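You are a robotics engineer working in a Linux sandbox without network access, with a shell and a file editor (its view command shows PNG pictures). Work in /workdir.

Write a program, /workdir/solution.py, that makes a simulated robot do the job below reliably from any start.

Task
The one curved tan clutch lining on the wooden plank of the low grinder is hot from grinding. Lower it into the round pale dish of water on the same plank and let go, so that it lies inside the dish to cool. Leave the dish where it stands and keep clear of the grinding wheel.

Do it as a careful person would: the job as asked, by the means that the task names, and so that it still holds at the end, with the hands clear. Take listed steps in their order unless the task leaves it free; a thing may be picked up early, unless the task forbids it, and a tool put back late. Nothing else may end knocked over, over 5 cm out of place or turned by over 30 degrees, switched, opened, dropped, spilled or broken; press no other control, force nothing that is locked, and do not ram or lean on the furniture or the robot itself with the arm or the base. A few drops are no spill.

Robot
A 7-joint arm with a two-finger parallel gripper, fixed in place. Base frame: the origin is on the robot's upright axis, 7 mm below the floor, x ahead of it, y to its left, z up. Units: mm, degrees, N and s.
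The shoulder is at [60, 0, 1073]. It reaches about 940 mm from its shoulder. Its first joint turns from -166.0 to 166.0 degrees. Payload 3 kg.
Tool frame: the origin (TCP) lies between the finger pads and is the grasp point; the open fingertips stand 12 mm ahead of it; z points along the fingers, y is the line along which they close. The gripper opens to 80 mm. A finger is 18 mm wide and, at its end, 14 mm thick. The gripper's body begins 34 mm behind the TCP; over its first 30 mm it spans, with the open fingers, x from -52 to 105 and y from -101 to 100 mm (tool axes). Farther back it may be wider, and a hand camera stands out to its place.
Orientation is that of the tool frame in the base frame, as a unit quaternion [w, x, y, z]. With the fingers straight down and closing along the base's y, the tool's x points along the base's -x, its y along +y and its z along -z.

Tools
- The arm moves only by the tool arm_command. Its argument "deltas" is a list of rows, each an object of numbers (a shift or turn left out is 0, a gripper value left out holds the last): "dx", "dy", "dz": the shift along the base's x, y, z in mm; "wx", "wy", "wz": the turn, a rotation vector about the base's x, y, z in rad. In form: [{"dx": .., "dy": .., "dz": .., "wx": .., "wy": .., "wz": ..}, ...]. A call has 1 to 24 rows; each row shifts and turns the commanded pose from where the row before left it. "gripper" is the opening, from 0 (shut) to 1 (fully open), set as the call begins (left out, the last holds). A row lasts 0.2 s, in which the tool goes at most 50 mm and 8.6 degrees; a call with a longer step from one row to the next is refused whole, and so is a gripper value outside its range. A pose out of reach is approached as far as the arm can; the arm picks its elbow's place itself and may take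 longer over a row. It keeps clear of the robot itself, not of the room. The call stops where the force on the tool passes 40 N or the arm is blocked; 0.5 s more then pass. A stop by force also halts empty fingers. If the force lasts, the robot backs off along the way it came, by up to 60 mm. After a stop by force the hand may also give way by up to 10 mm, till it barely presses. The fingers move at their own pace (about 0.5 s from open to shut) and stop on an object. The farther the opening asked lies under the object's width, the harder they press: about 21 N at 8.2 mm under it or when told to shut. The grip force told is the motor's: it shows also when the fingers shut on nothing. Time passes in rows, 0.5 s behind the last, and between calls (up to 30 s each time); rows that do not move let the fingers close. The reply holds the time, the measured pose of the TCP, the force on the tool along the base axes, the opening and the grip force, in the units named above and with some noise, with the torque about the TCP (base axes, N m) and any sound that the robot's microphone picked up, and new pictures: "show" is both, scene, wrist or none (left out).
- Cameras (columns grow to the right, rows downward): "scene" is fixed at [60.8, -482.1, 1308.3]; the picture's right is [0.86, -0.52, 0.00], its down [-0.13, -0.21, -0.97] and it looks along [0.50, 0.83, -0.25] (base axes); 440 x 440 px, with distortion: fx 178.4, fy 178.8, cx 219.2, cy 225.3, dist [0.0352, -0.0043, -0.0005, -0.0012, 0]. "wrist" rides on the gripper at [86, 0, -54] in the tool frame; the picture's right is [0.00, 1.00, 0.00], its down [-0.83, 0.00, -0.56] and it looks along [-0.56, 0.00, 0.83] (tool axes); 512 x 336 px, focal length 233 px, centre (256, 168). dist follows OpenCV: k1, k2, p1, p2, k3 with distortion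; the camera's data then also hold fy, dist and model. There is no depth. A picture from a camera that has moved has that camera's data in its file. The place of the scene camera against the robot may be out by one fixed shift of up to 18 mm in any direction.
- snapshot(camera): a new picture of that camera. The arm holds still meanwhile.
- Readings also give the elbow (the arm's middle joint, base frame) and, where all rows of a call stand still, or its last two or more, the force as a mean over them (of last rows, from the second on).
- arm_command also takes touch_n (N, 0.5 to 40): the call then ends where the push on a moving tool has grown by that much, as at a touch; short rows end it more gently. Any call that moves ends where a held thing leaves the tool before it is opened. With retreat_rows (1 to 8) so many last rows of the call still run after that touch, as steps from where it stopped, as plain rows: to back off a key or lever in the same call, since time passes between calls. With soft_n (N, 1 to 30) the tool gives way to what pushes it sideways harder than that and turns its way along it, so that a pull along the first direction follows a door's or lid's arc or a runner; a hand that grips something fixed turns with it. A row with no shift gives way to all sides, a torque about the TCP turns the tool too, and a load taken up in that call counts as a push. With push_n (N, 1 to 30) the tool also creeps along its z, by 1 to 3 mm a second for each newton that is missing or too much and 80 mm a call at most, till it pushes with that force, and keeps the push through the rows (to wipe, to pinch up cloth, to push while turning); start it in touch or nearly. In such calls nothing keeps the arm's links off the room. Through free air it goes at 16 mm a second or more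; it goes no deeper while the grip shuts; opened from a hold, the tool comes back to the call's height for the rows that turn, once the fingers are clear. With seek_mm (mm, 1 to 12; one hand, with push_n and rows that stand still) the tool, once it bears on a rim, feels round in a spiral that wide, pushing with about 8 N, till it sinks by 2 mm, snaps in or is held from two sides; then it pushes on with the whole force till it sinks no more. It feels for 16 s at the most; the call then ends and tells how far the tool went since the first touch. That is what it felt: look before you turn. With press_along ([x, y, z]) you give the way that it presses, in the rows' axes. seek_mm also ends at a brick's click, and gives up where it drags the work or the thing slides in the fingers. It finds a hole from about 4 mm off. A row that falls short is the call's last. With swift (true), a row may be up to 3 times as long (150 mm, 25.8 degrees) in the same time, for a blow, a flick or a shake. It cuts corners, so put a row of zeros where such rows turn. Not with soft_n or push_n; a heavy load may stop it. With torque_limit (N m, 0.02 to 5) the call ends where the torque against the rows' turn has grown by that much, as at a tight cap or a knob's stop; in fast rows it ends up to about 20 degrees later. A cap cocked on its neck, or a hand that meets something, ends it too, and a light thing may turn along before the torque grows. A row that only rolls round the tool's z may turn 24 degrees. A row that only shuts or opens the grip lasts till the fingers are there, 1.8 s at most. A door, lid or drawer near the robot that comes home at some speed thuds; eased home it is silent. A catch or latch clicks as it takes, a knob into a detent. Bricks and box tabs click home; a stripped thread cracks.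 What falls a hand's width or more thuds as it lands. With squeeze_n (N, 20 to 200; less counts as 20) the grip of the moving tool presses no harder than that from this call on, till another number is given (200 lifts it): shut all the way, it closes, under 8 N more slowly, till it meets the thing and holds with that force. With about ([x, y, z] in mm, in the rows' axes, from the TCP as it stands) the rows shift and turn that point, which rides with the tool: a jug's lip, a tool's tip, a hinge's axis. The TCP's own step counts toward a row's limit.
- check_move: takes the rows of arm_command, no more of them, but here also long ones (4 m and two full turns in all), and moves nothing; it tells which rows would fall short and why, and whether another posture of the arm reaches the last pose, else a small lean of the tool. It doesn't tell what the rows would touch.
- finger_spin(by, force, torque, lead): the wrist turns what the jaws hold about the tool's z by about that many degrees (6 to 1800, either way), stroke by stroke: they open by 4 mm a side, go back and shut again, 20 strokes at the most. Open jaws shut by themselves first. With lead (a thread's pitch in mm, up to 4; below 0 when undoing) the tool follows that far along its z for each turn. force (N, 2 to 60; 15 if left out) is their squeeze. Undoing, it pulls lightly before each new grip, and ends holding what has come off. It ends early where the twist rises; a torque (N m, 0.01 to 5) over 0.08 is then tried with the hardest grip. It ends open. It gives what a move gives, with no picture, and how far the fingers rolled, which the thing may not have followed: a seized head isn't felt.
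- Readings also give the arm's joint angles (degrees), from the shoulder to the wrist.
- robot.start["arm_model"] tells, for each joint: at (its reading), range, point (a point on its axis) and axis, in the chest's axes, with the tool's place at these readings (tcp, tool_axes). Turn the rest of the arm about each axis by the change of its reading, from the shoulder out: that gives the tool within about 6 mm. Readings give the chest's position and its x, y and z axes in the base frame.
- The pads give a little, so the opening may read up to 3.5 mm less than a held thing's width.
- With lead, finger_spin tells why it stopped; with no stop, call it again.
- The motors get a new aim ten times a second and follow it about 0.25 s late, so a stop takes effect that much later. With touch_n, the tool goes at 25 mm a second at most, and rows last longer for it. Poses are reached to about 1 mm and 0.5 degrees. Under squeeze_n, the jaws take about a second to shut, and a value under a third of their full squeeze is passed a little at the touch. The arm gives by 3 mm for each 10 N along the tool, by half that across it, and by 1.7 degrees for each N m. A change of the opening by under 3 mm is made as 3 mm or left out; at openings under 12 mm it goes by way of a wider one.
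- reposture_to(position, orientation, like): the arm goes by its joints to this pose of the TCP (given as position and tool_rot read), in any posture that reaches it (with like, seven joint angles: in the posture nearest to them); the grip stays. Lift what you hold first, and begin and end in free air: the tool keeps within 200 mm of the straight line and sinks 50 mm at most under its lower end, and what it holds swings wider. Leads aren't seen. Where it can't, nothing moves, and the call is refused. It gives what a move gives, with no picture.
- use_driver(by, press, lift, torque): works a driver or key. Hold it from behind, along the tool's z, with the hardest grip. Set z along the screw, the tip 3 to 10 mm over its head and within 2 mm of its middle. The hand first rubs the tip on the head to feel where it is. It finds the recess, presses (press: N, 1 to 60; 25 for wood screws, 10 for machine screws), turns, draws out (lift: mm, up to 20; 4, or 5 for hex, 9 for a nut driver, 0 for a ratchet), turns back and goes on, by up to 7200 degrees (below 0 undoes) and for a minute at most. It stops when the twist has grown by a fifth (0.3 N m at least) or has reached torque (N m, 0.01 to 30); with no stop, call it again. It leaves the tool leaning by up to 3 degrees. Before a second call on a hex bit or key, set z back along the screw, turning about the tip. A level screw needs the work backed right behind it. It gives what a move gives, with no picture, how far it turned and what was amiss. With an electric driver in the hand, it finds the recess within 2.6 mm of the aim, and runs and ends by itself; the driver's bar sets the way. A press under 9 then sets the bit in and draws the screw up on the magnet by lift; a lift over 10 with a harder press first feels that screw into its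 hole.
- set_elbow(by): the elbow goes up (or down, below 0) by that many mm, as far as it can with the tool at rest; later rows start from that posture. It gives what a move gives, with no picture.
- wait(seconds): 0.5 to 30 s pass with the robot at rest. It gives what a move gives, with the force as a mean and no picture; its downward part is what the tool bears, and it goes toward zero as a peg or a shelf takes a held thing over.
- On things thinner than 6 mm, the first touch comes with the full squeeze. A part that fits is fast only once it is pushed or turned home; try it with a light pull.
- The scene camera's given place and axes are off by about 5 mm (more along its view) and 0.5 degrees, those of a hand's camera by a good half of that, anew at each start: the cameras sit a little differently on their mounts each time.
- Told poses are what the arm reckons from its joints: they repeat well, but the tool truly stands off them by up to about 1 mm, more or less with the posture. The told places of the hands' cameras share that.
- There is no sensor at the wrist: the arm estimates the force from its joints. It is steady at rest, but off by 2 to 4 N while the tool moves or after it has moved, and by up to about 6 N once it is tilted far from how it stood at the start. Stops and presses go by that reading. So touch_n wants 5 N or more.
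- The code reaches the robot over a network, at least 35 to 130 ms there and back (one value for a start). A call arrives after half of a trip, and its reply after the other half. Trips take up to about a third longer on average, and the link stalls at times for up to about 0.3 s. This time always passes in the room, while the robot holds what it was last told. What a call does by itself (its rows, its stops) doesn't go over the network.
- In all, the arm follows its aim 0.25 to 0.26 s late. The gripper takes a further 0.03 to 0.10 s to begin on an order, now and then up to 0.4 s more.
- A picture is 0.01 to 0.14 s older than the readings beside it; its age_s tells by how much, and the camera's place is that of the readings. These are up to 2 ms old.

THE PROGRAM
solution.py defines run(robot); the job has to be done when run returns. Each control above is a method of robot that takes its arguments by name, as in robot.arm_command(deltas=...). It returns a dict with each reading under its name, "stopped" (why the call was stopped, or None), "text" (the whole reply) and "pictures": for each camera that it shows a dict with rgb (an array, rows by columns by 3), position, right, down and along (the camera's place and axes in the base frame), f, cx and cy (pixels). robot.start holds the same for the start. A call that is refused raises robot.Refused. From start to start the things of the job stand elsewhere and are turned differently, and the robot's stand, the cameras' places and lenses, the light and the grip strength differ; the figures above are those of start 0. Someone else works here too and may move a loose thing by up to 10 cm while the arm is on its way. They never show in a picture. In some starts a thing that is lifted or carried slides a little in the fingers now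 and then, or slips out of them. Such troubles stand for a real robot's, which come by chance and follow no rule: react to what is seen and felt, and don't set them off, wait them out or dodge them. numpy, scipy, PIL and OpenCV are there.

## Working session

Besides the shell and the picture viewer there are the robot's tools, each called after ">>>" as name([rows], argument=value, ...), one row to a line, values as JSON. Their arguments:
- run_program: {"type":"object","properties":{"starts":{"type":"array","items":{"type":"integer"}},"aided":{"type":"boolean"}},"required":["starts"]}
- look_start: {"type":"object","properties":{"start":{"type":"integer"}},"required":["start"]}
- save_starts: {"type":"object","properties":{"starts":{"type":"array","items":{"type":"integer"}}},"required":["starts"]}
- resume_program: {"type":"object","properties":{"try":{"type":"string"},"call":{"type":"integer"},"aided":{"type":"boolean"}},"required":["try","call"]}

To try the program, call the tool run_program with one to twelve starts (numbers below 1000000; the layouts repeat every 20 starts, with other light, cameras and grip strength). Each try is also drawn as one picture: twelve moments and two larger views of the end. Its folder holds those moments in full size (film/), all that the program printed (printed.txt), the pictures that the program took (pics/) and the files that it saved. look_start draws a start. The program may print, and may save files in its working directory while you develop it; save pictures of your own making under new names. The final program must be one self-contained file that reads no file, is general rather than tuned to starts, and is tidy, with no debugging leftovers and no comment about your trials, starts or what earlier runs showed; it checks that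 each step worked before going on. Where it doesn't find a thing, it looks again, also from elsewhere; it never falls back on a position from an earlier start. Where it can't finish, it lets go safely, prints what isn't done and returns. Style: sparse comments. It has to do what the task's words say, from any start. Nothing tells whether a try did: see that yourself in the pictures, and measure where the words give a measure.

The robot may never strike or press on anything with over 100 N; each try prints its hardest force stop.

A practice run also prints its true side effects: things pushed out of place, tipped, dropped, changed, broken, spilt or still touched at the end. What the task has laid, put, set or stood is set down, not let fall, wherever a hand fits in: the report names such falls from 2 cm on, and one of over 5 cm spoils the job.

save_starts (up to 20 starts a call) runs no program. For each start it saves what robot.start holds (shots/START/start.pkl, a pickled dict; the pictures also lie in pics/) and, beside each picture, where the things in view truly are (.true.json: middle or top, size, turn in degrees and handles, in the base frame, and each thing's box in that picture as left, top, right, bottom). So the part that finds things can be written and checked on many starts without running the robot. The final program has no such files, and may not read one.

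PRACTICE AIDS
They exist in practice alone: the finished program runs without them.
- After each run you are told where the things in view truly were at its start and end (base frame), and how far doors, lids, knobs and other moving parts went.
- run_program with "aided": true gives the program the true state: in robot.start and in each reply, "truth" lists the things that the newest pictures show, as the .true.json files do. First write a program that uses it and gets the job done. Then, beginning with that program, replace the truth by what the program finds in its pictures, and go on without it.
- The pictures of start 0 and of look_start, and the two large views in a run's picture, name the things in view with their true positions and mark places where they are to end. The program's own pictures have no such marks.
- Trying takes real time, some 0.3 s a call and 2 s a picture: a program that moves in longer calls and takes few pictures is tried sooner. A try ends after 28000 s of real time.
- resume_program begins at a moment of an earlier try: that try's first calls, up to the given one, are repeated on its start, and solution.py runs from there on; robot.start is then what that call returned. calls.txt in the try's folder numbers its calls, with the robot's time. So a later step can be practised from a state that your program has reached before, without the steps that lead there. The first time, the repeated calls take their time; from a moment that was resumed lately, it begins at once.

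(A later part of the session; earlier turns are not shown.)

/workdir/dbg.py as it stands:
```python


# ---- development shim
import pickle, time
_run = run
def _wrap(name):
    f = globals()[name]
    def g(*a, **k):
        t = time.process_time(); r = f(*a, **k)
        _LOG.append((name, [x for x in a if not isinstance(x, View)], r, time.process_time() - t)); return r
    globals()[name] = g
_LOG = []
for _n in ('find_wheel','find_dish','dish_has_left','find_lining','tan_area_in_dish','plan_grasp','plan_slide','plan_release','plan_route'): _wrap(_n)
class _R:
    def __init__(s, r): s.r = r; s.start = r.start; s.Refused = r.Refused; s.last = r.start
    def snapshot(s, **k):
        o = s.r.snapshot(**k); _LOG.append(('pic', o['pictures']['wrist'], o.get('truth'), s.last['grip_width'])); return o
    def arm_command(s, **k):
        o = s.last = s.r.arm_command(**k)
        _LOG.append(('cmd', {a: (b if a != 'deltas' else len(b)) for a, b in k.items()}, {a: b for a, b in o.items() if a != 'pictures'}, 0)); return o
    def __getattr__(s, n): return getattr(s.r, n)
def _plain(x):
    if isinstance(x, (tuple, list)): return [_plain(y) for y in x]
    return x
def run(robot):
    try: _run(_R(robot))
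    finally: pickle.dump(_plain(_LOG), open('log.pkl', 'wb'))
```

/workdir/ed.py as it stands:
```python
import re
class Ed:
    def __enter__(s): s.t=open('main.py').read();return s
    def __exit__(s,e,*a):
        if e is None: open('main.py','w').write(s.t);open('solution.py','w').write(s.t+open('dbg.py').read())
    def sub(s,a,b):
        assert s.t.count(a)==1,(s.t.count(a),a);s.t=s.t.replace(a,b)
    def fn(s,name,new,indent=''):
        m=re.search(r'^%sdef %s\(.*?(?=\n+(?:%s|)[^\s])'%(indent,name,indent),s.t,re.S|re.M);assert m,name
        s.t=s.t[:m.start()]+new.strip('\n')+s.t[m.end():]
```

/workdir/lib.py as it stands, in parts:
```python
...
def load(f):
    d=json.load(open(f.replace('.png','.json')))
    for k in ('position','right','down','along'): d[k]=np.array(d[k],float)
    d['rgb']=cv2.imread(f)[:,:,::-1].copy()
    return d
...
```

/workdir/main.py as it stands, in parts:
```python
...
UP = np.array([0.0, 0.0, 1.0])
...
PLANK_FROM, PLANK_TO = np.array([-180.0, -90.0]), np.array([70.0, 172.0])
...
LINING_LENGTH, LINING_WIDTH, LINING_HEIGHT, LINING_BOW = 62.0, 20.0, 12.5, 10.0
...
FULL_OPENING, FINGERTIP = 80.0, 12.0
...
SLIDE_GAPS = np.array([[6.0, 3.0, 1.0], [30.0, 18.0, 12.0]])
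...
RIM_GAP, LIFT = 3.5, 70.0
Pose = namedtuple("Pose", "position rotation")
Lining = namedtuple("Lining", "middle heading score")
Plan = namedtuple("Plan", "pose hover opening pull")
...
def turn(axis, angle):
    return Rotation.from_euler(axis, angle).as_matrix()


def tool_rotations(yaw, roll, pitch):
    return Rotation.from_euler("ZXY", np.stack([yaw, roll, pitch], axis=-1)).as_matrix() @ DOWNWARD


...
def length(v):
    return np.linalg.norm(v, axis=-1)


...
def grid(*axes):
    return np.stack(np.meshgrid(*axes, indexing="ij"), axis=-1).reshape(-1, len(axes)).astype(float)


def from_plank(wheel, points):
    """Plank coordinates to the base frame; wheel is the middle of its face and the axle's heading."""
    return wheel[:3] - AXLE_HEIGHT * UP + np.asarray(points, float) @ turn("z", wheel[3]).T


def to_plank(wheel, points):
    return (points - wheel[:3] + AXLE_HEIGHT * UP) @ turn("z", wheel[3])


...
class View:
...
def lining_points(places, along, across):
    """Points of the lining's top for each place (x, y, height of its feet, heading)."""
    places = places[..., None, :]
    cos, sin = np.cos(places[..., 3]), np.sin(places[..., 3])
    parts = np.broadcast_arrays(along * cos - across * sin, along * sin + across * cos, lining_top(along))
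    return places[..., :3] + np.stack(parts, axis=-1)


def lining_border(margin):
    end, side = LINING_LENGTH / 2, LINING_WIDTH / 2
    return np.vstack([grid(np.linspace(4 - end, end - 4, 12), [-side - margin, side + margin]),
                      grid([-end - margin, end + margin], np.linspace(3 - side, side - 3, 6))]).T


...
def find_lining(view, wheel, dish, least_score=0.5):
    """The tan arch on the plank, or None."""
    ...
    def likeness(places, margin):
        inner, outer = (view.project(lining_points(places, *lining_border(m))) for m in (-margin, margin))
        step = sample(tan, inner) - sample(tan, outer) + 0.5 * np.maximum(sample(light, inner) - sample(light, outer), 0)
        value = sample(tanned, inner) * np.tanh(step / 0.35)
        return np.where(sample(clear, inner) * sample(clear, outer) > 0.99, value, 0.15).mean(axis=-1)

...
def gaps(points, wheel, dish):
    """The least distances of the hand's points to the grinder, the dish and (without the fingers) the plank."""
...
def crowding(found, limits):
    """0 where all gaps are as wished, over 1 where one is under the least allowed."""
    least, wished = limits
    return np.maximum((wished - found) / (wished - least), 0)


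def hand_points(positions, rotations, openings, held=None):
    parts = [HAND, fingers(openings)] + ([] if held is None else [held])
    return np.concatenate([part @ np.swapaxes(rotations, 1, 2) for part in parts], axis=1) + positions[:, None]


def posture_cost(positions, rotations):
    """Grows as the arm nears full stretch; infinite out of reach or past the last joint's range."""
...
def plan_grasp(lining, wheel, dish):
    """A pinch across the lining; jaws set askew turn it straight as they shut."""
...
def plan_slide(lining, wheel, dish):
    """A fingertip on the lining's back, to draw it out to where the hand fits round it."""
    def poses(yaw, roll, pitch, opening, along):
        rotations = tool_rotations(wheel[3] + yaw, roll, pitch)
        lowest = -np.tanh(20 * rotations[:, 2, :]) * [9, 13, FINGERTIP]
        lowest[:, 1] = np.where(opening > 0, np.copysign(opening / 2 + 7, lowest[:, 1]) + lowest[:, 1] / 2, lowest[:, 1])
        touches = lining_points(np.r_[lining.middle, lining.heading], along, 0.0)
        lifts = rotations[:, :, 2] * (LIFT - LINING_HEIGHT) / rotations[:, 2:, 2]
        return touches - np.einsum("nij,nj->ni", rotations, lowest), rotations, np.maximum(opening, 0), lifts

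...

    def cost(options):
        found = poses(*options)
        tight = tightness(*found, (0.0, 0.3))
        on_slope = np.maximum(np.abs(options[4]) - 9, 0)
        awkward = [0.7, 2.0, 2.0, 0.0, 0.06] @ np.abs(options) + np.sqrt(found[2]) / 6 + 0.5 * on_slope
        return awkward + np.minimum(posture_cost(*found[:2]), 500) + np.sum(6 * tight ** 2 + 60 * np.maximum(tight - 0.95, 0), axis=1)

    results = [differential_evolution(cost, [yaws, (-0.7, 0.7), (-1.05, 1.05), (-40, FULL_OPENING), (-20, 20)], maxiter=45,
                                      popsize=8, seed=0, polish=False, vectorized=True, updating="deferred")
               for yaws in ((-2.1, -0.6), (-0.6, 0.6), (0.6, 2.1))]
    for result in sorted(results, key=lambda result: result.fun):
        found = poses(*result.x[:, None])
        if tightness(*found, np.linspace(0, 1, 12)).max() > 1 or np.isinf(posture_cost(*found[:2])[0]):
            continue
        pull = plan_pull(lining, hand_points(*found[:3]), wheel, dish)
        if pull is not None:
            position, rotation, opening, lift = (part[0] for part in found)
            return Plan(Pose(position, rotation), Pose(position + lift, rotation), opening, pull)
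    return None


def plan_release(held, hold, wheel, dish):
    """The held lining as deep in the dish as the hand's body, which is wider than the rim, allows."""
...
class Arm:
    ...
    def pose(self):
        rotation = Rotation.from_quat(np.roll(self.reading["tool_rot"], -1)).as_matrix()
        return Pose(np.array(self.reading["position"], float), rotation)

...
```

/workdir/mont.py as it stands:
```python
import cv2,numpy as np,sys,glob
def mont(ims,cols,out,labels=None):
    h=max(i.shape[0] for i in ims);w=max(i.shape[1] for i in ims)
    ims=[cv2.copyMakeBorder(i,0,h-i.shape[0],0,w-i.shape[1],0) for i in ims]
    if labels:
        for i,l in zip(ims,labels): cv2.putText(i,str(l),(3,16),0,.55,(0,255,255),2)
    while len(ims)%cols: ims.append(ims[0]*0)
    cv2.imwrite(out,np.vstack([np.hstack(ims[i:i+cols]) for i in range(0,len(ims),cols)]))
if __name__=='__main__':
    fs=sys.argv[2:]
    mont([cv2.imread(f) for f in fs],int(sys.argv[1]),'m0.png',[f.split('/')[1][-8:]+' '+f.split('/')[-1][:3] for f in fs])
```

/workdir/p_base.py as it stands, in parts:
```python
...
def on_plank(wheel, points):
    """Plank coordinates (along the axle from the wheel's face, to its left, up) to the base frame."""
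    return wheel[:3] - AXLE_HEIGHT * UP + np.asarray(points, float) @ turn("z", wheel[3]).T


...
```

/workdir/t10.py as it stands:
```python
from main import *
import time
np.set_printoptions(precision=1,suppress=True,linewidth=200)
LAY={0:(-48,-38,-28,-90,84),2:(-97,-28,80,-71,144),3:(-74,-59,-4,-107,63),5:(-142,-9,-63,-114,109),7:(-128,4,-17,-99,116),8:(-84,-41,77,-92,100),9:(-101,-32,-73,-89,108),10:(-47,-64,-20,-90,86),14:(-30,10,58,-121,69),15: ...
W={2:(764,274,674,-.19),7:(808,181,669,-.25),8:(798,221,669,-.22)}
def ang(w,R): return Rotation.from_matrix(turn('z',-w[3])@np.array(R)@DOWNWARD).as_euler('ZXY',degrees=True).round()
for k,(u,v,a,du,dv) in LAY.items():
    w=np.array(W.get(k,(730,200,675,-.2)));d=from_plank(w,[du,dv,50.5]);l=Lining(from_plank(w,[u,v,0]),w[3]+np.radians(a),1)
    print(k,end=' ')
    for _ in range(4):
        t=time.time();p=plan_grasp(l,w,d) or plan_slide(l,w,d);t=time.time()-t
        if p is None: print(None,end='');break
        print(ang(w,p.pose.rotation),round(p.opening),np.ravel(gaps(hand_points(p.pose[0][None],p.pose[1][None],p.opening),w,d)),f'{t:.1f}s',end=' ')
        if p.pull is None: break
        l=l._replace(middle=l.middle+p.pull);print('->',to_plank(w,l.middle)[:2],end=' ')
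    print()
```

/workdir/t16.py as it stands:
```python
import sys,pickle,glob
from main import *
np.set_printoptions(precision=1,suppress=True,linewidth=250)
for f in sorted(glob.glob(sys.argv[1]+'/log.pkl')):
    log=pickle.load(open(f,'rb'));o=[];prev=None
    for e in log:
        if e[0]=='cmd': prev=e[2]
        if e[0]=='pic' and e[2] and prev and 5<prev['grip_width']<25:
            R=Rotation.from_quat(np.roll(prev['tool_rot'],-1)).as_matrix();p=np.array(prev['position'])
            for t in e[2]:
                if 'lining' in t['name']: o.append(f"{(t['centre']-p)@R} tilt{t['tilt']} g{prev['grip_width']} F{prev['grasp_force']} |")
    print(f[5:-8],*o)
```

```bash
cd /workdir && python mont.py 3 $(ls runs/013_start4/pics/*wrist.png | tail -6); python show.py 'runs/013*' | cut -c1-420; cat main.py dbg.py > solution.py
```

```text
start1 D(-88,101) L(-104,-46,13|0.88) gra(13, 6, 0) z15.0 w29 d6 L(-104,-46,13|0.92) STOP@14.9 g18.9 g0.0 D(-88,101) L- A0 D(-88,101) L- A0 D(-88,100) L- A0 via128 D(-89,100) L- A0 D(-88,100) L- A0 D(-87,100) L- A0 D(-88,100) L- A0 D(-88,101) L- A0 D(-88,100) L- A0 via128 D(-88,100) L- A0 D(-88,100) L- A0 D(-87,100) L- A0
start11 D(-98,90) L(-136,-28,-83|0.91) gra(74, 0, -7) z13.0 w27 d12 L(-137,-27,-83|0.86) STOP@13.9 g18.7 rel(0, 0, 0) z21.5 w41 g0.0 D(-97,90) L(-104,-25,83|0.87) gra(53, 0, -21) z14.4 w22 d11 L(-104,-25,82|0.75) STOP@15.0 g18.7 rel(15, 0, -10) z25.1 w34 D(-97,91) A1170
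start12 D(-85,95) L(-96,-30,-12|0.77) gra(-12, 8, 0) z15.7 w24 d5 L(-97,-31,-13|0.83) g18.9 rel(-15, 0, 0) z20.0 w29 via15 g0.0 D(-85,94) L- A0 D(-85,95) L- A0 D(-86,94) L- A0 via129 D(-86,96) L- A0 D(-85,94) L- A0 D(-85,95) L- A0 D(-85,94) L- A0 D(-85,95) L- A0 D(-86,94) L- A0 via128 D(-86,95) L- A0 D(-85,95) L- A0 D(-85,96) L- A0
start13 D(-95,99) L(-106,-49,-45|0.65) gra(-22, 5, 0) z14.6 w24 d4 L(-105,-51,-45|0.92) STOP@13.0 g18.9 rel(-15, 0, 0) z20.0 w40 via15 g0.0 D(-94,98) L(-124,-51,21|0.70) gra(36, 0, 0) z12.0 w48 d9 L(-124,-51,20|0.72) g18.6 rel(0, 0, 0) z20.0 w41 D(-94,99) A1119
start16 D(-104,102) L(-68,-52,-3|0.72) gra(-3, 6, -7) z16.0 w18 d5 L(-68,-51,-3|0.82) STOP@15.6 g18.9 rel(0, 0, -5) z21.7 w57 via15 g0.0 D(-105,102) L(-106,-31,9|0.65) gra(9, 8, 0) z15.7 w26 d6 L(-106,-31,9|0.85) STOP@15.8 g18.9 rel(0, 0, 0) z20.8 w52 D(-104,103) A1149
start18 D(-108,82) L(-141,-45,-44|0.54) gra(-44, 8, 0) z15.7 w32 d6 L(-140,-46,-43|0.69) STOP@16.5 g19.2 rel(-45, 0, 0) z21.5 w44 g0.0 D(-108,82) L- A0 D(-108,82) L- A0 D(-108,83) L- A0 via129 D(-108,81) L(-42,-101,-72|0.54) gra(93, 0, -35) z15.0 w21 d98 via15 L- D(-108,82) L- A0 D(-108,81) L- A0 via128 D(-108,81) L- A0 D(-108,82) L- A0 D(-108,82) L- A0 D(-108,82) L- A0 D(-108,82) L- A0 D(-108,81) L- A0 via128 D(-108
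start22 D(-69,143) L(-95,-30,81|0.85) gra(43, 0, -14) z13.8 w24 d46 L(-96,-29,81|0.83) STOP@13.6 g18.6 g0.0 D(-70,143) L(-101,-30,26|0.86) gra(26, 0, -7) z13.0 w30 d15 L(-101,-30,26|0.86) STOP@12.5 g18.9 rel(30, 0, -20) z28.2 w27 via25 D(-71,144) A1079
start24 D(-83,106) L(-128,-32,-83|0.94) gra(67, 0, -7) z13.0 w27 d20 L(-128,-31,-82|0.94) STOP@13.0 g18.9 g0.0 D(-83,105) L- A0 D(-83,107) L- A0 D(-82,106) L- A0 via129 D(-82,106) L- A0 D(-83,106) L- A0 D(-83,106) L- A0 D(-82,105) L- A0 D(-82,106) L- A0 D(-83,105) L- A0 via129 D(-82,106) L- A0 D(-82,106) L- A0 D(-82,104) L- A0
start4 D(-83,106) L(-127,-32,-83|0.91) gra(67, 0, -7) z13.0 w26 d21 L(-128,-32,-83|0.91) STOP@12.9 g18.9 g0.0 D(-82,107) L- A0 D(-83,106) L- A0 D(-83,106) L- A0 via129 D(-84,107) L- A0 D(-83,106) L- A0 D(-82,105) L- A0 D(-82,106) L- A0 D(-83,106) L- A0 D(-82,105) L- A0 via128 D(-83,107) L- A0 D(-83,105) L- A0 D(-83,105) L- A0
start5 D(-113,111) L(-141,-7,-65|0.89) gra(-65, 8, 0) z15.7 w19 d5 L(-141,-9,-65|0.92) g18.7 rel(-60, 0, 0) z20.0 w45 g0.0 D(-112,109) L- A0 D(-113,109) L- A0 D(-114,110) L- A0 via129 D(-112,109) L- A0 D(-112,109) L- A0 D(-113,111) L- A0 D(-113,109) L- A0 D(-113,109) L- A0 D(-114,110) L- A0 via129 D(-112,109) L- A0 D(-112,109) L- A0 D(-113,110) L- A0
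start6 D(-86,97) L(-121,-21,2|0.60) gra(39, 0, -7) z13.0 w45 d6 L(-121,-21,1|0.67) STOP@13.1 g19.2 rel(0, 0, 0) z20.9 w39 g0.0 D(-86,97) L- A0 D(-86,96) L- A0 D(-88,98) L- A0 via129 D(-87,95) L(-40,-101,-73|0.57) gra(92, 0, -35) z15.0 w20 d107 via15 L- D(-86,97) L- A0 D(-86,99) L- A0 via129 D(-87,95) L- A0 D(-86,95) L- A0 D(-86,97) L- A0 D(-87,97) L- A0 D(-86,97) L- A0 D(-86,98) L- A0 via128 D(-86,95) L- A0 D(-86,95)
start8 D(-93,102) L(-85,-39,76|0.76) gra(46, 0, -21) z14.4 w25 d12 L(-84,-40,76|0.76) STOP@14.7 g19.1 g0.0 D(-92,102) L- A0 D(-93,101) L- A0 D(-94,102) L- A0 via129 D(-92,99) L- A0 D(-92,99) L- A0 D(-93,100) L- A0 D(-92,102) L- A0 D(-93,100) L- A0 D(-94,102) L- A0 via129 D(-93,99) L- A0 D(-92,99) L- A0 D(-92,100) L- A0
```

View /workdir/m0.png

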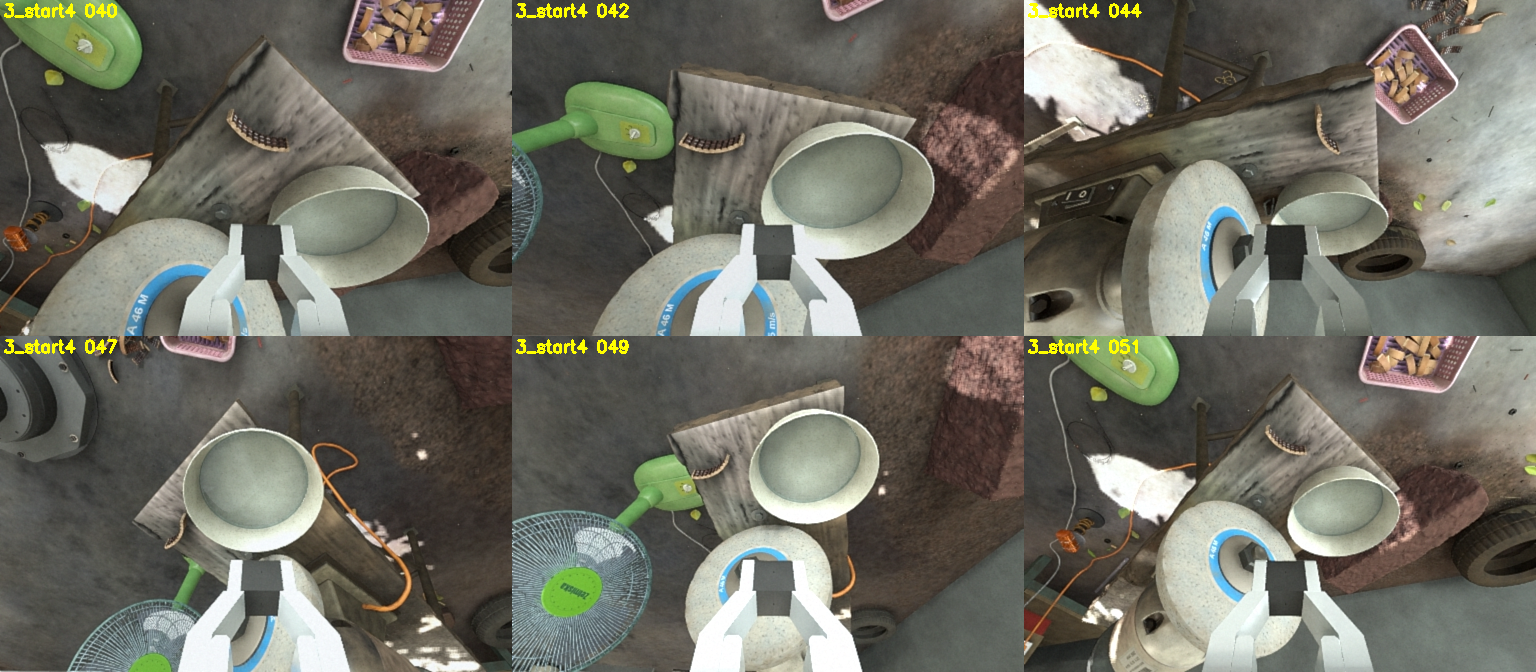

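>>> run_program(starts=[112,113,114,115,116,117,118,119,500121,730042,99123,4244], aided=true)

```text
start 112: the program ran to its end; ended at 35 s after 24 calls; force stops 0; side effects: none; picture: runs/014_start112/film.png
truly, at the start (base frame, mm): clutch lining middle [649.0, 213.0, 558.0], turned -24.0 degrees; water dish middle [684.0, 334.0, 577.0], turned 17.0 degrees
truly, at the end (base frame, mm): clutch lining middle [684.0, 335.0, 562.0], turned -25.0 degrees; water dish middle [684.0, 334.0, 577.0], turned 17.0 degrees; low grinder wheel middle [938.0, 188.0, 676.0], turned to -0.0 degrees (shut 0.0, open 360.0)
truly, parts that move: low grinder wheel turns from 0 (shut) to 360 (open) degrees: -0 at the start, -0 to -0 on the way, -0 at the end; low grinder switch turns from -12 (shut) to 12 (open) degrees: -12 at the start, -12 to -12 on the way, -12 at the end
Done: the lining lies in the dish.

start 113: the program ran to its end; ended at 36 s after 25 calls; force stops 0; side effects: none; picture: runs/014_start113/film.png
truly, at the start (base frame, mm): clutch lining middle [639.0, 68.0, 555.0], turned -62.0 degrees; water dish middle [696.0, 206.0, 574.0], turned -167.0 degrees
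truly, at the end (base frame, mm): clutch lining middle [697.0, 206.0, 559.0], turned -33.0 degrees; water dish middle [696.0, 206.0, 574.0], turned -167.0 degrees; low grinder wheel middle [937.0, 21.0, 674.0], turned to -0.0 degrees (shut 0.0, open 360.0)
truly, parts that move: low grinder wheel turns from 0 (shut) to 360 (open) degrees: -0 at the start, -0 to -0 on the way, -0 at the end; low grinder switch turns from -12 (shut) to 12 (open) degrees: -12 at the start, -12 to -12 on the way, -12 at the end
Done: the lining lies in the dish.

start 114: the program ran to its end; ended at 87 s after 46 calls; force stops 0; side effects: none; picture: runs/014_start114/film.png
truly, at the start (base frame, mm): clutch lining middle [688.0, 166.0, 552.0], turned -138.0 degrees; water dish middle [617.0, 249.0, 571.0], turned -142.0 degrees; low grinder wheel middle [897.0, 93.0, 671.0], turned to -0.0 degrees (shut 0.0, open 360.0); low grinder switch middle [892.0, 33.0, 583.0], turned to -12.0 degrees (shut -12.0, open 12.0); fan rotor middle [663.0, -395.0, 531.0], turned to 0.0 degrees (shut 0.0, open 360.0)
truly, at the end (base frame, mm): clutch lining middle [611.0, 257.0, 556.0], turned -151.0 degrees; water dish middle [617.0, 249.0, 571.0], turned -142.0 degrees; low grinder wheel middle [897.0, 93.0, 671.0], turned to -0.0 degrees (shut 0.0, open 360.0)
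truly, parts that move: low grinder wheel turns from 0 (shut) to 360 (open) degrees: -0 at the start, -0 to -0 on the way, -0 at the end; low grinder switch turns from -12 (shut) to 12 (open) degrees: -12 at the start, -12 to -12 on the way, -12 at the end; fan rotor turns from 0 (shut) to 360 (open) degrees: 0 at the start, 0 to 0 on the way, 0 at the end
Done: the lining lies in the dish.

start 115: the program ran to its end; ended at 39 s after 25 calls; force stops 0; side effects: none; picture: runs/014_start115/film.png
truly, at the start (base frame, mm): clutch lining middle [675.0, 138.0, 565.0], turned -22.0 degrees; water dish middle [691.0, 272.0, 584.0], turned 18.0 degrees
truly, at the end (base frame, mm): clutch lining middle [690.0, 272.0, 569.0], turned -15.0 degrees; water dish middle [691.0, 272.0, 584.0], turned 18.0 degrees; low grinder wheel middle [939.0, 104.0, 684.0], turned to -0.0 degrees (shut 0.0, open 360.0)
truly, parts that move: low grinder wheel turns from 0 (shut) to 360 (open) degrees: -0 at the start, -0 to -0 on the way, -0 at the end; low grinder switch turns from -12 (shut) to 12 (open) degrees: -12 at the start, -12 to -12 on the way, -12 at the end
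Done: the lining lies in the dish.

start 116: the program ran to its end; ended at 37 s after 25 calls; force stops 0; side effects: none; picture: runs/014_start116/film.png
truly, at the start (base frame, mm): clutch lining middle [652.0, 193.0, 553.0], turned -12.0 degrees; water dish middle [640.0, 351.0, 572.0], turned 39.0 degrees
truly, at the end (base frame, mm): clutch lining middle [639.0, 351.0, 557.0], turned -6.0 degrees; water dish middle [640.0, 351.0, 572.0], turned 39.0 degrees; low grinder wheel middle [918.0, 206.0, 672.0], turned to -0.0 degrees (shut 0.0, open 360.0)
truly, parts that move: low grinder wheel turns from 0 (shut) to 360 (open) degrees: -0 at the start, -0 to -0 on the way, -0 at the end; low grinder switch turns from -12 (shut) to 12 (open) degrees: -12 at the start, -12 to -12 on the way, -12 at the end
Done: the lining lies in the dish.

start 117: the program ran to its end; ended at 55 s after 34 calls; force stops 0; side effects: none; picture: runs/014_start117/film.png
truly, at the start (base frame, mm): clutch lining middle [627.0, 155.0, 564.0], turned 81.0 degrees; water dish middle [663.0, 278.0, 582.0], turned 167.0 degrees
truly, at the end (base frame, mm): clutch lining middle [663.0, 278.0, 568.0], turned -18.0 degrees; water dish middle [663.0, 278.0, 582.0], turned 167.0 degrees; low grinder wheel middle [917.0, 115.0, 682.0], turned to -0.0 degrees (shut 0.0, open 360.0)
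truly, parts that move: low grinder wheel turns from 0 (shut) to 360 (open) degrees: -0 at the start, -0 to -0 on the way, -0 at the end; low grinder switch turns from -12 (shut) to 12 (open) degrees: -12 at the start, -12 to -12 on the way, -12 at the end
Done: the lining lies in the dish.

start 118: the program ran to its end; ended at 37 s after 25 calls; force stops 0; side effects: none; picture: runs/014_start118/film.png
truly, at the start (base frame, mm): clutch lining middle [546.0, 169.0, 547.0], turned -57.0 degrees; water dish middle [611.0, 283.0, 566.0], turned -78.0 degrees
truly, at the end (base frame, mm): clutch lining middle [610.0, 284.0, 551.0], turned -59.0 degrees; water dish middle [611.0, 283.0, 566.0], turned -78.0 degrees; low grinder wheel middle [879.0, 127.0, 666.0], turned to -0.0 degrees (shut 0.0, open 360.0)
truly, parts that move: low grinder wheel turns from 0 (shut) to 360 (open) degrees: -0 at the start, -0 to -0 on the way, -0 at the end; low grinder switch turns from -12 (shut) to 12 (open) degrees: -12 at the start, -12 to -12 on the way, -12 at the end
Done: the lining lies in the dish.

start 119: the program ran to its end; ended at 57 s after 36 calls; force stops 0; side effects: none; picture: runs/014_start119/film.png
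truly, at the start (base frame, mm): clutch lining middle [553.0, -319.0, 557.0], turned -104.0 degrees; water dish middle [671.0, -263.0, 576.0], turned -51.0 degrees
truly, at the end (base frame, mm): clutch lining middle [670.0, -263.0, 561.0], turned -91.0 degrees; water dish middle [671.0, -263.0, 576.0], turned -51.0 degrees; low grinder wheel middle [717.0, -552.0, 675.0], turned to -0.0 degrees (shut 0.0, open 360.0)
truly, parts that move: low grinder wheel turns from 0 (shut) to 360 (open) degrees: -0 at the start, -0 to -0 on the way, -0 at the end
Done: the lining lies in the dish.

start 500121: the program ran to its end; ended at 34 s after 24 calls; force stops 0; side effects: none; picture: runs/014_start500121/film.png
truly, at the start (base frame, mm): clutch lining middle [649.0, 96.0, 550.0], turned -5.0 degrees; water dish middle [710.0, 231.0, 569.0], turned 18.0 degrees
truly, at the end (base frame, mm): clutch lining middle [709.0, 231.0, 554.0], turned -17.0 degrees; water dish middle [710.0, 231.0, 569.0], turned 18.0 degrees; low grinder wheel middle [946.0, 50.0, 669.0], turned to -0.0 degrees (shut 0.0, open 360.0)
truly, parts that move: low grinder wheel turns from 0 (shut) to 360 (open) degrees: -0 at the start, -0 to -0 on the way, -0 at the end; low grinder switch turns from -12 (shut) to 12 (open) degrees: -12 at the start, -12 to -12 on the way, -12 at the end
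Done: the lining lies in the dish.

start 730042: the program ran to its end; ended at 37 s after 25 calls; force stops 0; side effects: none; picture: runs/014_start730042/film.png
truly, at the start (base frame, mm): clutch lining middle [663.0, 268.0, 555.0], turned -111.0 degrees; water dish middle [722.0, 432.0, 574.0], turned 85.0 degrees
truly, at the end (base frame, mm): clutch lining middle [705.0, 432.0, 559.0], turned -153.0 degrees; water dish middle [722.0, 432.0, 574.0], turned 85.0 degrees; low grinder wheel middle [950.0, 240.0, 674.0], turned to -0.0 degrees (shut 0.0, open 360.0); low grinder switch middle [950.0, 180.0, 586.0], turned to -12.0 degrees (shut -12.0, open 12.0)
truly, parts that move: low grinder wheel turns from 0 (shut) to 360 (open) degrees: -0 at the start, -0 to -0 on the way, -0 at the end; low grinder switch turns from -12 (shut) to 12 (open) degrees: -12 at the start, -12 to -12 on the way, -12 at the end
Done: the lining lies in the dish.

start 99123: the program ran to its end; ended at 37 s after 24 calls; force stops 0; side effects: none; picture: runs/014_start99123/film.png
truly, at the start (base frame, mm): clutch lining middle [706.0, 95.0, 554.0], turned -24.0 degrees; water dish middle [715.0, 221.0, 573.0], turned 170.0 degrees
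truly, at the end (base frame, mm): clutch lining middle [713.0, 221.0, 558.0], turned -23.0 degrees; water dish middle [715.0, 221.0, 573.0], turned 170.0 degrees; low grinder wheel middle [969.0, 52.0, 672.0], turned to -0.0 degrees (shut 0.0, open 360.0)
truly, parts that move: low grinder wheel turns from 0 (shut) to 360 (open) degrees: -0 at the start, -0 to -0 on the way, -0 at the end; low grinder switch turns from -12 (shut) to 12 (open) degrees: -12 at the start, -12 to -12 on the way, -12 at the end
Done: the lining lies in the dish.

start 4244: the program ran to its end; ended at 36 s after 25 calls; force stops 0; side effects: none; picture: runs/014_start4244/film.png
truly, at the start (base frame, mm): clutch lining middle [579.0, -312.0, 565.0], turned -140.0 degrees; water dish middle [721.0, -276.0, 584.0], turned -104.0 degrees
truly, at the end (base frame, mm): clutch lining middle [722.0, -275.0, 569.0], turned 121.0 degrees; water dish middle [721.0, -276.0, 584.0], turned -104.0 degrees; low grinder wheel middle [778.0, -565.0, 683.0], turned to -0.0 degrees (shut 0.0, open 360.0); low grinder switch middle [734.0, -607.0, 596.0], turned to -12.0 degrees (shut -12.0, open 12.0)
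truly, parts that move: low grinder wheel turns from 0 (shut) to 360 (open) degrees: -0 at the start, -0 to -0 on the way, -0 at the end; low grinder switch turns from -12 (shut) to 12 (open) degrees: -12 at the start, -12 to -12 on the way, -12 at the end
Done: the lining lies in the dish.
```

```bash
cd /workdir && python show.py 'runs/014*' | cut -c1-700; python t16.py 'runs/014*'
```

```text
start112 D(-85,94) L(-96,-30,-13|0.76) gra(-13, 9, 0) z16.5 w27 d5 L(-96,-29,-14|0.83) STOP@17.2 g19.0 rel(-15, 0, 0) z22.2 w29 via15 D(-85,96) A1124
start113 D(-96,100) L(-106,-49,-44|0.78) gra(-21, 4, 0) z14.6 w25 d4 L(-104,-51,-45|0.86) STOP@15.1 g19.0 rel(-15, 0, 0) z20.0 w41 via15 D(-95,98) A1128
start114 D(-121,70) L(-29,11,58|0.74) grasp-None 0s sli(46, 33, -48) z50.5 w7 d10 2s L(-27,11,55|0.67) STOP@51.7 D(-121,70) L(-30,11,58|0.70) grasp-None 0s sli(46, 33, -48) z50.6 w7 d10 2s L(-28,12,56|0.68) STOP@52.1 D(-121,70) L(-83,-40,58|0.85) gra(58, 0, -35) z15.0 w28 d8 L(-83,-39,59|0.78) STOP@15.5 g18.9 rel(45, 0, -20) z30.4 w36 D(-121,71) A1196
start115 D(-97,80) L(-69,-51,-3|0.76) gra(-3, 7, -7) z16.7 w19 d5 L(-68,-53,-3|0.81) STOP@16.4 g19.1 rel(0, 0, -5) z22.5 w47 via15 D(-96,79) A1124
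start116 D(-104,102) L(-68,-51,-4|0.90) gra(-4, 6, -7) z16.0 w17 d5 L(-69,-53,-3|0.90) g18.8 rel(0, 0, -5) z21.7 w56 via15 D(-103,102) A1129
start117 D(-95,93) L(-98,-35,-85|0.92) grasp-None 0s sli(-5, 20, 0) z28.2 w29 d18 2s g0.0 L(-98,-35,-84|0.96) STOP@29.0 D(-95,93) L(-146,-40,-85|0.67) gra(80, 0, -7) z13.0 w34 d17 L(-147,-39,-85|0.90) STOP@13.8 g18.8 rel(0, 0, -5) z21.7 w48 D(-94,93) A1204
start118 D(-108,82) L(-141,-45,-43|0.79) gra(-43, 8, 0) z15.7 w33 d6 L(-141,-46,-43|0.72) STOP@15.8 g19.0 rel(-45, 0, 0) z20.6 w43 D(-108,81) STOP@20.9 A1145
start119 D(-84,96) L(-90,-33,-43|0.88) grasp-None 0s sli(-7, 22, 1) z28.5 w28 d20 2s g0.0 L(-90,-35,-43|0.93) STOP@29.0 D(-84,97) L(-131,-43,-43|0.90) gra(-36, 6, 0) z15.2 w30 d6 L(-131,-46,-43|0.87) STOP@15.1 g18.9 rel(-30, 0, 0) z20.0 w29 D(-85,95) A1146
start4244 D(-84,106) L(-128,-32,-83|0.94) gra(67, 0, -7) z13.0 w27 d20 L(-129,-31,-82|0.94) STOP@12.7 g19.1 rel(0, 0, 0) z20.6 w32 via15 D(-85,105) A1191
start500121 D(-89,101) L(-106,-45,13|0.71) gra(13, 6, 0) z15.0 w31 d5 L(-106,-44,13|0.88) STOP@16.4 g18.7 rel(0, 0, 0) z21.3 w37 via15 D(-88,102) A1217
start730042 D(-69,145) L(-95,-29,81|0.90) gra(44, 0, -14) z13.8 w23 d48 L(-96,-29,81|0.88) STOP@13.2 g19.1 rel(30, 0, -25) z30.8 w29 via35 D(-71,143) A1139
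start99123 D(-105,68) L(-67,-52,-4|0.86) gra(-4, 8, -7) z16.7 w17 d3 L(-68,-53,-4|0.91) STOP@16.4 g19.0 rel(0, 0, -5) z22.5 w44 via15 D(-105,68) A1176
014_start112 [ 1.3 -0.8 10.7] tilt9 g19.0 F38.0 |
014_start113 [ 0.  -0.7  7.6] tilt4 g19.0 F33.4 |
014_start114 [-5.   0.5 14.1] tilt15 g18.9 F25.9 |
014_start115 [ 0.3 -1.1  8.6] tilt8 g19.1 F34.4 |
014_start116 [2.5 0.7 9.1] tilt6 g18.8 F44.1 |
014_start117 [1.1 0.3 7. ] tilt1 g18.8 F42.1 |
014_start118 [ 0.7 -0.   9.3] tilt8 g19.0 F35.1 |
014_start119 [-0.8 -0.7  8.6] tilt5 g18.9 F42.7 |
014_start4244 [2.3 0.7 5.9] tilt7 g19.1 F36.3 |
014_start500121 [ 2.8 -0.4  9.5] tilt6 g18.7 F43.0 |
014_start730042 [ 3.8 -0.4  7.6] tilt11 g19.1 F24.6 |
014_start99123 [ 2.1 -0.5 11.5] tilt8 g19.0 F32.2 |
```

```bash
cd /workdir && nproc && cat > t22.py <<'E'
import os;os.environ['OMP_NUM_THREADS']=os.environ['OPENBLAS_NUM_THREADS']='1'
from main import *
import sys,pickle
from multiprocessing import Pool
WS=[(764,274,674,-.19),(808,181,669,-.25),(798,221,669,-.22),(730,200,675,-.2),(700,180,670,-.22),(790,110,669,-.33),(740,290,668,-.14)]
def case(i):
    r=np.random.default_rng(i)
    while 1:
        u,v,a,du,dv=r.uniform([-150,-65,-90,-128,60],[-20,30,90,-66,150])
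        c=lining_points(np.array([u,v,0,np.radians(a)]),*lining_border(0.))[:,:2]
        if length(c-[du,dv]).min()>84 and c[:,0].min()>-175 and c[:,1].min()>-80 and np.hypot(u-du,v-dv)>105: break
    w=np.array(WS[i%len(WS)],float);d=from_plank(w,[du,dv,50.5]);l=Lining(from_plank(w,[u,v,0]),w[3]+np.radians(a),1);s='';g=99
    for _ in range(4):
        p=plan_grasp(l,w,d) or plan_slide(l,w,d)
        if p is None: s+='X';break
        g=min(g,gaps(hand_points(p.pose[0][None],p.pose[1][None],p.opening),w,d)[0,0])
        if p.pull is None:
            s+='G';pos,R=p.pose
            top=lining_points(np.r_[l.middle,np.arctan2(R[0,1],-R[1,1])],*lining_border(0.));held=(np.vstack([top,top-2.5*UP])-pos)@R
            if plan_release(held,p.hover,w,d) is None: s+='R'
            break
        s+='s';l=l._replace(middle=l.middle+p.pull)
    return i,s,np.round([u,v,a,du,dv]).astype(int).tolist(),round(float(g)),np.round(to_plank(w,l.middle)[:2]).astype(int).tolist()
if __name__=='__main__':
    ids=range(int(sys.argv[1])) if len(sys.argv)==2 else map(int,sys.argv[1:])
    R=Pool().map(case,ids,1)
    from collections import Counter
    print(Counter(r[1] for r in R))
    for r in R:
        if r[1] not in('G','sG') or len(sys.argv)>2: print(r)
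E
time timeout 570 python t22.py 240
```

```text
2
Counter({'sG': 122, 'G': 109, 'X': 7, 'ssss': 1, 'ssG': 1})
(41, 'X', [-26, 8, -67, -77, 136], 99, [-26, 8])
(43, 'X', [-26, 20, -40, -111, 98], 99, [-26, 20])
(61, 'X', [-20, 30, 81, -116, 122], 99, [-20, 30])
(66, 'X', [-30, 1, -77, -89, 103], 99, [-30, 1])
(92, 'ssss', [-72, -58, -27, -107, 63], 24, [-112, -49])
(143, 'ssG', [-35, -28, -69, -100, 71], 10, [-142, -39])
(158, 'X', [-24, 9, 17, -91, 127], 99, [-24, 9])
(191, 'X', [-24, 10, -72, -103, 113], 99, [-24, 10])
(229, 'X', [-35, 22, -89, -109, 116], 99, [-35, 22])
real	3m33.700s
user	6m18.825s
sys	0m34.494s
```

```bash
cd /workdir && python - <<'E'
import pickle
s=pickle.load(open('shots/0/start.pkl','rb'));print(s['arm_model'])
E
cat > t15.py <<'E'
import main,re,time
src=open('main.py').read()
import numpy as np
np.set_printoptions(precision=1,suppress=True,linewidth=200)
for c in ([-26, 8, -67, -77, 136],[-26, 20, -40, -111, 98],[-20, 30, 81, -116, 122],[-30, 1, -77, -89, 103],[-24, 9, 17, -91, 127],[-24, 10, -72, -103, 113],[-35, 22, -89, -109, 116]):
  print(c)
  for b,lim in ((20,"(-0.7, 0.7), (-1.05, 1.05)"),(27,"(-0.9, 0.9), (-1.25, 1.25)")):
    g={};exec(src.replace('FULL_OPENING), (-20, 20)',f'FULL_OPENING), (-{b}, {b})').replace("(-0.7, 0.7), (-1.05, 1.05)",lim).replace('maxiter=45','maxiter=90').replace("        found = poses(*result.x[:, None])\n","        found = poses(*result.x[:, None]);print(round(result.fun,1),np.degrees(result.x[:3]),result.x[3:],gaps(hand_points(*found[:3]),wheel,dish));break\n"),g)
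    w=np.array((730,200,675,-.2));u,v,a,du,dv=c
    d=g['from_plank'](w,[du,dv,50.5]);l=g['Lining'](g['from_plank'](w,[u,v,0]),w[3]+np.radians(a),1)
    print('  ',b,end=' ');g['plan_slide'](l,w,d)
E
python t15.py
```

```text
{'at': [18.22, 1.15, 0.15, 142.8, -0.02, 36.05, 18.42], 'range': [[-164.0, 164.0], [-99.0, 99.0], [-164.0, 164.0], [6.0, 174.0], [-164.0, 164.0], [-33.0, 179.0], [-209.0, 119.0]], 'point': [[60.0, 0.0, 0.0], [60.0, 0.0, 0.0], [66.0, 2.0, 315.9], [144.3, 28.0, 314.3], [422.0, 120.3, 52.4], [422.0, 120.3, 52.4], [505.6, 148.0, -54.6]], 'axis': [[0.0, 0.0, 1.0], [-0.3127, 0.9499, 0.0], [0.019, 0.0063, 0.9998], [-0.3152, 0.949, 0.0001], [0.5585, 0.1856, -0.8085], [-0.3155, 0.9489, -0.0001], [0.0, -0.0001, -1.0]], 'slides': [False, False, False, False, False, False, False], 'tcp': [505.6, 148.0, -154.6], 'tool_axes': [[-1.0, 0.0006, 0.0], [0.0006, 1.0, -0.0001], [0.0, -0.0001, -1.0]]}
[-26, 8, -67, -77, 136]
   20 36.7 [-14.4  26.6 -37.1] [-25.7  10.9] [[ 0.  16.6  1.6]]
   27 21.3 [ 15.3  33.  -47.8] [ 79.9 -18.9] [[7.2 9.2 3.9]]
[-26, 20, -40, -111, 98]
   20 36.0 [ 41.7  30.2 -48. ] [ 79.9 -11.4] [[2.2 3.7 3.7]]
   27 36.1 [ 42.   30.8 -48.5] [ 79.8 -11.6] [[2.3 3.9 3.2]]
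[-20, 30, 81, -116, 122]
   20 50.1 [ 34.7  34.6 -51.2] [78.1 -5.5] [[-3.8 12.8  2.4]]
   27 28.5 [-19.6  -1.  -28. ] [ 80. -27.] [[ 4.5 10.2 13. ]]
[-30, 1, -77, -89, 103]
   20 20.1 [  0.   28.5 -37.6] [-9.   5.9] [[ 5.6 10.2  1.5]]
   27 20.1 [  0.   29.4 -37.6] [-23.3   6.1] [[ 5.5 10.7  1.6]]
[-24, 9, 17, -91, 127]
   20 25.3 [-12.9  25.5 -35.3] [ -9.5 -19.9] [[ 5.9 10.5  1.5]]
   27 21.6 [-16.2  23.2 -32. ] [-13.8 -24.7] [[7.2 8.8 5. ]]
[-24, 10, -72, -103, 113]
   20 44.0 [  1.   27.4 -37.4] [-6.   7.9] [[-2.2 10.   1.6]]
   27 44.1 [  2.   27.4 -37.4] [-26.3   7.6] [[-2.4 11.6  1.6]]
[-35, 22, -89, -109, 116]
   20 19.3 [ 34.6  27.6 -47.4] [79.9 -9. ] [[7.2 4.5 3.1]]
   27 23.7 [ 34.8  34.9 -52.3] [80.   0.6] [[ 4.7 13.5  1.6]]
```

```bash
cd /workdir && cat > e5.py <<'E'
from ed import Ed
with Ed() as e:
    e.sub("SLIDE_GAPS = np.array([[6.0,","SLIDE_GAPS = np.array([[4.0,")
    e.sub("RIM_GAP, LIFT = 3.5, 70.0","RIM_GAP, LIFT = 3.5, 64.0")
    e.sub("((0, 0), (15, 0), (15, 20), (35, 0), (35, 25),","((0, 0), (15, 0), (30, 0), (15, 15), (35, 25),")
    e.sub('''        found.append(Lining(place[:3], place[3], float(likeness(place, 3.0))))
''','''        on_plank = np.all(np.abs(to_plank(wheel, place[:3])[:2] - (PLANK_FROM + PLANK_TO) / 2) < (PLANK_TO - PLANK_FROM) / 2)
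        found.append(Lining(place[:3], place[3], float(likeness(place, 3.0) * on_plank(to_plank(wheel, place[:3])))))
'''.split('\n',1)[1])
    e.sub('''    inside = np.all((spots[..., :2] > PLANK_FROM) & (spots[..., :2] < PLANK_TO), axis=-1)
''','''    inside = on_plank(spots)
''')
    e.sub('''def shifted(pose, by):''','''def on_plank(spots):
    return np.all((spots[..., :2] > PLANK_FROM) & (spots[..., :2] < PLANK_TO), axis=-1)


def shifted(pose, by):''')
    e.sub("def find_lining(view, wheel, dish, least_score=0.5):","def find_lining(view, wheel, dish):")
    e.sub("best.score >= least_score","best.score >= 0.5")
    e.fn('plan_pull','''
def plan_pull(lining, hand, wheel, dish):
    """A straight shift of lining and hand to a roomy spot well on the plank, if possible one that allows a grasp."""
    heading = lining.heading - wheel[3]
    extent = np.abs(turn("z", heading)[:2, :2]) @ [LINING_LENGTH / 2, LINING_WIDTH / 2]
    spots = grid(*map(np.arange, PLANK_FROM + extent + 18, PLANK_TO - extent - 18, (6, 6)), [0.0])
    start, bowl = to_plank(wheel, lining.middle), to_plank(wheel, dish) * [1, 1, 0]
    passing = length(np.linspace(start, spots, 12) - bowl).min(axis=0)
    spots = spots[(passing > min(length(start - bowl) - 3, 108)) & (length(spots - start) > 12)]
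    lack = np.maximum(145 + spots[:, 0], 0) ** 2 + 4 * np.maximum(145 - length(spots - bowl), 0) ** 2
    wanted = np.minimum(gaps(hand, wheel, dish) - 0.5, SLIDE_GAPS.mean(axis=0))
    pulls = []
    for spot in spots[np.argsort(lack + 3 * length(spots - start))]:
        pull = from_plank(wheel, spot) - lining.middle
        untried = len(pulls) < 8 and all(length(pull - other) > 11 for other in pulls)
        if untried and np.all(gaps(hand + np.linspace(0.2 * pull, pull, 5)[:, None], wheel, dish) > wanted):
            if plan_grasp(lining._replace(middle=lining.middle + pull), wheel, dish):
                return pull
            pulls.append(pull)
    return pulls[0] if pulls else None
''')
    e.fn('plan_slide','''
def plan_slide(lining, wheel, dish):
    """A fingertip on the lining's back, to draw it out to where the hand fits round it."""
    def poses(options, opening):
        yaw, roll, pitch, along = options
        rotations = tool_rotations(wheel[3] + yaw, roll, pitch)
        lowest = -np.tanh(20 * rotations[:, 2, :]) * [9, 13, FINGERTIP]
        if opening:
            lowest[:, 1] = np.copysign(opening / 2 + 7, lowest[:, 1]) + lowest[:, 1] / 2
        touches = lining_points(np.r_[lining.middle, lining.heading], along, 0.0)
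        lifts = rotations[:, :, 2] * (LIFT - LINING_HEIGHT / 2) / rotations[:, 2:, 2]
        return touches - np.einsum("nij,nj->ni", rotations, lowest), rotations, lifts

    def tightness(options, opening, parts):
        positions, rotations, lifts = poses(options, opening)
        points = hand_points(positions, rotations, opening)
        found = [gaps(points + part * lifts[:, None], wheel, dish) for part in parts]
        return crowding(np.min(found, axis=0), SLIDE_GAPS)

    def cost(options, opening):
        tight = tightness(options, opening, (0.0, 0.3))
        on_slope = np.maximum(np.abs(options[3]) - 9, 0)
        awkward = [0.7, 2.0, 2.0, 0.06] @ np.abs(options) + opening / 50 + 0.5 * on_slope
        stretched = np.minimum(posture_cost(*poses(options, opening)[:2]), 500)
        return awkward + stretched + np.sum(7 * tight ** 2 + 60 * np.maximum(tight - 0.88, 0), axis=1)

    results = []
    for opening in (0.0, FULL_OPENING):
        for yaws in ((-2.1, -0.5), (-0.5, 0.5), (0.5, 2.1)):
            result = differential_evolution(cost, [yaws, (-0.7, 0.7), (-1.05, 0.7), (-22, 22)], (opening,), maxiter=40,
                                            popsize=8, seed=0, polish=False, vectorized=True, updating="deferred")
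            results.append((result.fun, opening, result.x[:, None]))
    for total, opening, options in sorted(results, key=lambda result: result[0]):
        if total < 500 and tightness(options, opening, np.linspace(0, 1, 12)).max() <= 1:
            positions, rotations, lifts = poses(options, opening)
            pull = plan_pull(lining, hand_points(positions, rotations, opening), wheel, dish)
            if pull is not None:
                pose = Pose(positions[0], rotations[0])
                return Plan(pose, shifted(pose, lifts[0]), opening, pull)
    return None
''')
E
python e5.py; python t10.py; python t22.py 41 43 61 66 92 143 158 191 229
```

```text
0 [  2.  31. -32.] 0 [24.5 18.1 11.4] 3.4s -> [-129.9  -48.6] [-28.   7.  -0.] 31 [39.   6.7 42.3] 0.1s 
2 [ 42.   0. -14.] 50 [26.3 44.4 33.6] 0.2s 
3 [-4.  8. -7.] 31 [24.   3.6 44.1] 0.3s 
5 [-63.   8.   0.] 31 [20.8  5.2 42.9] 0.2s 
7 [ 58.   0. -15.] 0 [29.4 17.3 44. ] 2.9s -> [-129.4  -29.4] [-17.   6.   0.] 31 [51.5  5.8 41.8] 0.0s 
8 [ 47.   0. -21.] 44 [25.3 13.  28.3] 0.2s 
9 [-18.  14.   0.] 0 [28.7 22.3 42.3] 3.5s -> [-143.4  -33.4] [ 84.   0. -14.] 40 [31.9 32.6 42.5] 0.1s 
10 [ 43.   2. -40.] 0 [28.7 17.9 22.4] 3.8s -> [-129.4  -52. ] [-20.   6.   0.] 31 [48.9  5.2 44.1] 0.1s 
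14 [ 46.  33. -47.] 80 [7.2 9.1 5. ] 3.9s -> [-77.1 -40.4] [ 58.   0. -35.] 31 [25.   4.6 25.7] 0.3s 
15 [ -0.  19. -26.] 0 [28.3 17.8 22.5] 3.3s -> [-130.7  -60.9] [-2.  6.  0.] 31 [61.2  4.7 45.9] 0.1s 
17 [-4. 20.  0.] 0 [29.2 17.7 39. ] 3.8s -> [-148.8  -40.1] [96. -4.  0.] 31 [24.6 11.8 45.7] 0.0s 
19 [-8. 20.  0.] 0 [28.3 19.6 37.8] 3.6s -> [-132.3  -43.8] [-42.   6.   0.] 31 [23.8  5.4 42.1] 0.1s 
Counter({'sG': 5, 'X': 2, 'ssss': 1, 'ssG': 1})
(41, 'sG', [-26, 8, -67, -77, 136], 7, [-141, 2])
(43, 'X', [-26, 20, -40, -111, 98], 99, [-26, 20])
(61, 'sG', [-20, 30, 81, -116, 122], 5, [-75, -40])
(66, 'sG', [-30, 1, -77, -89, 103], 5, [-145, -40])
(92, 'ssss', [-72, -58, -27, -107, 63], 29, [-112, -49])
(143, 'ssG', [-35, -28, -69, -100, 71], 10, [-142, -39])
(158, 'sG', [-24, 9, 17, -91, 127], 7, [-129, -17])
(191, 'X', [-24, 10, -72, -103, 113], 99, [-24, 10])
(229, 'sG', [-35, 22, -89, -109, 116], 7, [-97, -41])
```

```bash
cd /workdir && cat > t23.py <<'E'
from main import *
w=np.array((808,181,669,-.25));
for du,dv,a in ((-107,63,-27),(-107,63,-12),(-107,63,-45)):
  d=from_plank(w,[du,dv,50.5]);print(du,dv,a,np.abs(turn('z',np.radians(a))[:2,:2])@[31,10])
  for v in range(-64,-36,6):
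    print(v,' '.join(f"{u}" if plan_grasp(Lining(from_plank(w,[u,v,0]),w[3]+np.radians(a),1),w,d) else '   .' for u in range(-148,-70,8)))
E
python t23.py
```

```text
-107 63 -27 [32.16110725 22.98377073]
-64 -148 -140 -132 -124 -116 -108 -100 -92 -84    .
-58 -148 -140 -132 -124 -116    .    .    .    .    .
-52    .    .    .    .    .    .    .    .    .    .
-46    .    .    .    .    .    .    .    .    .    .
-40    .    .    .    .    .    .    .    .    .    .
-107 63 -12 [32.40169253 16.22673842]
-64 -148 -140 -132 -124 -116 -108 -100 -92 -84 -76
-58 -148 -140 -132 -124    .    .    . -92 -84    .
-52    .    .    .    .    .    .    .    .    .    .
-46    .    .    .    .    .    .    .    .    .    .
-40    .    .    .    .    .    .    .    .    .    .
-107 63 -45 [28.99137803 28.99137803]
-64 -148 -140 -132 -124 -116    .    .    .    .    .
-58 -148 -140 -132 -124    .    .    .    .    .    .
-52 -148 -140 -132    .    .    .    .    .    .    .
-46 -148 -140 -132    .    .    .    .    .    .    .
-40 -148 -140    .    .    .    .    .    .    .    .
```

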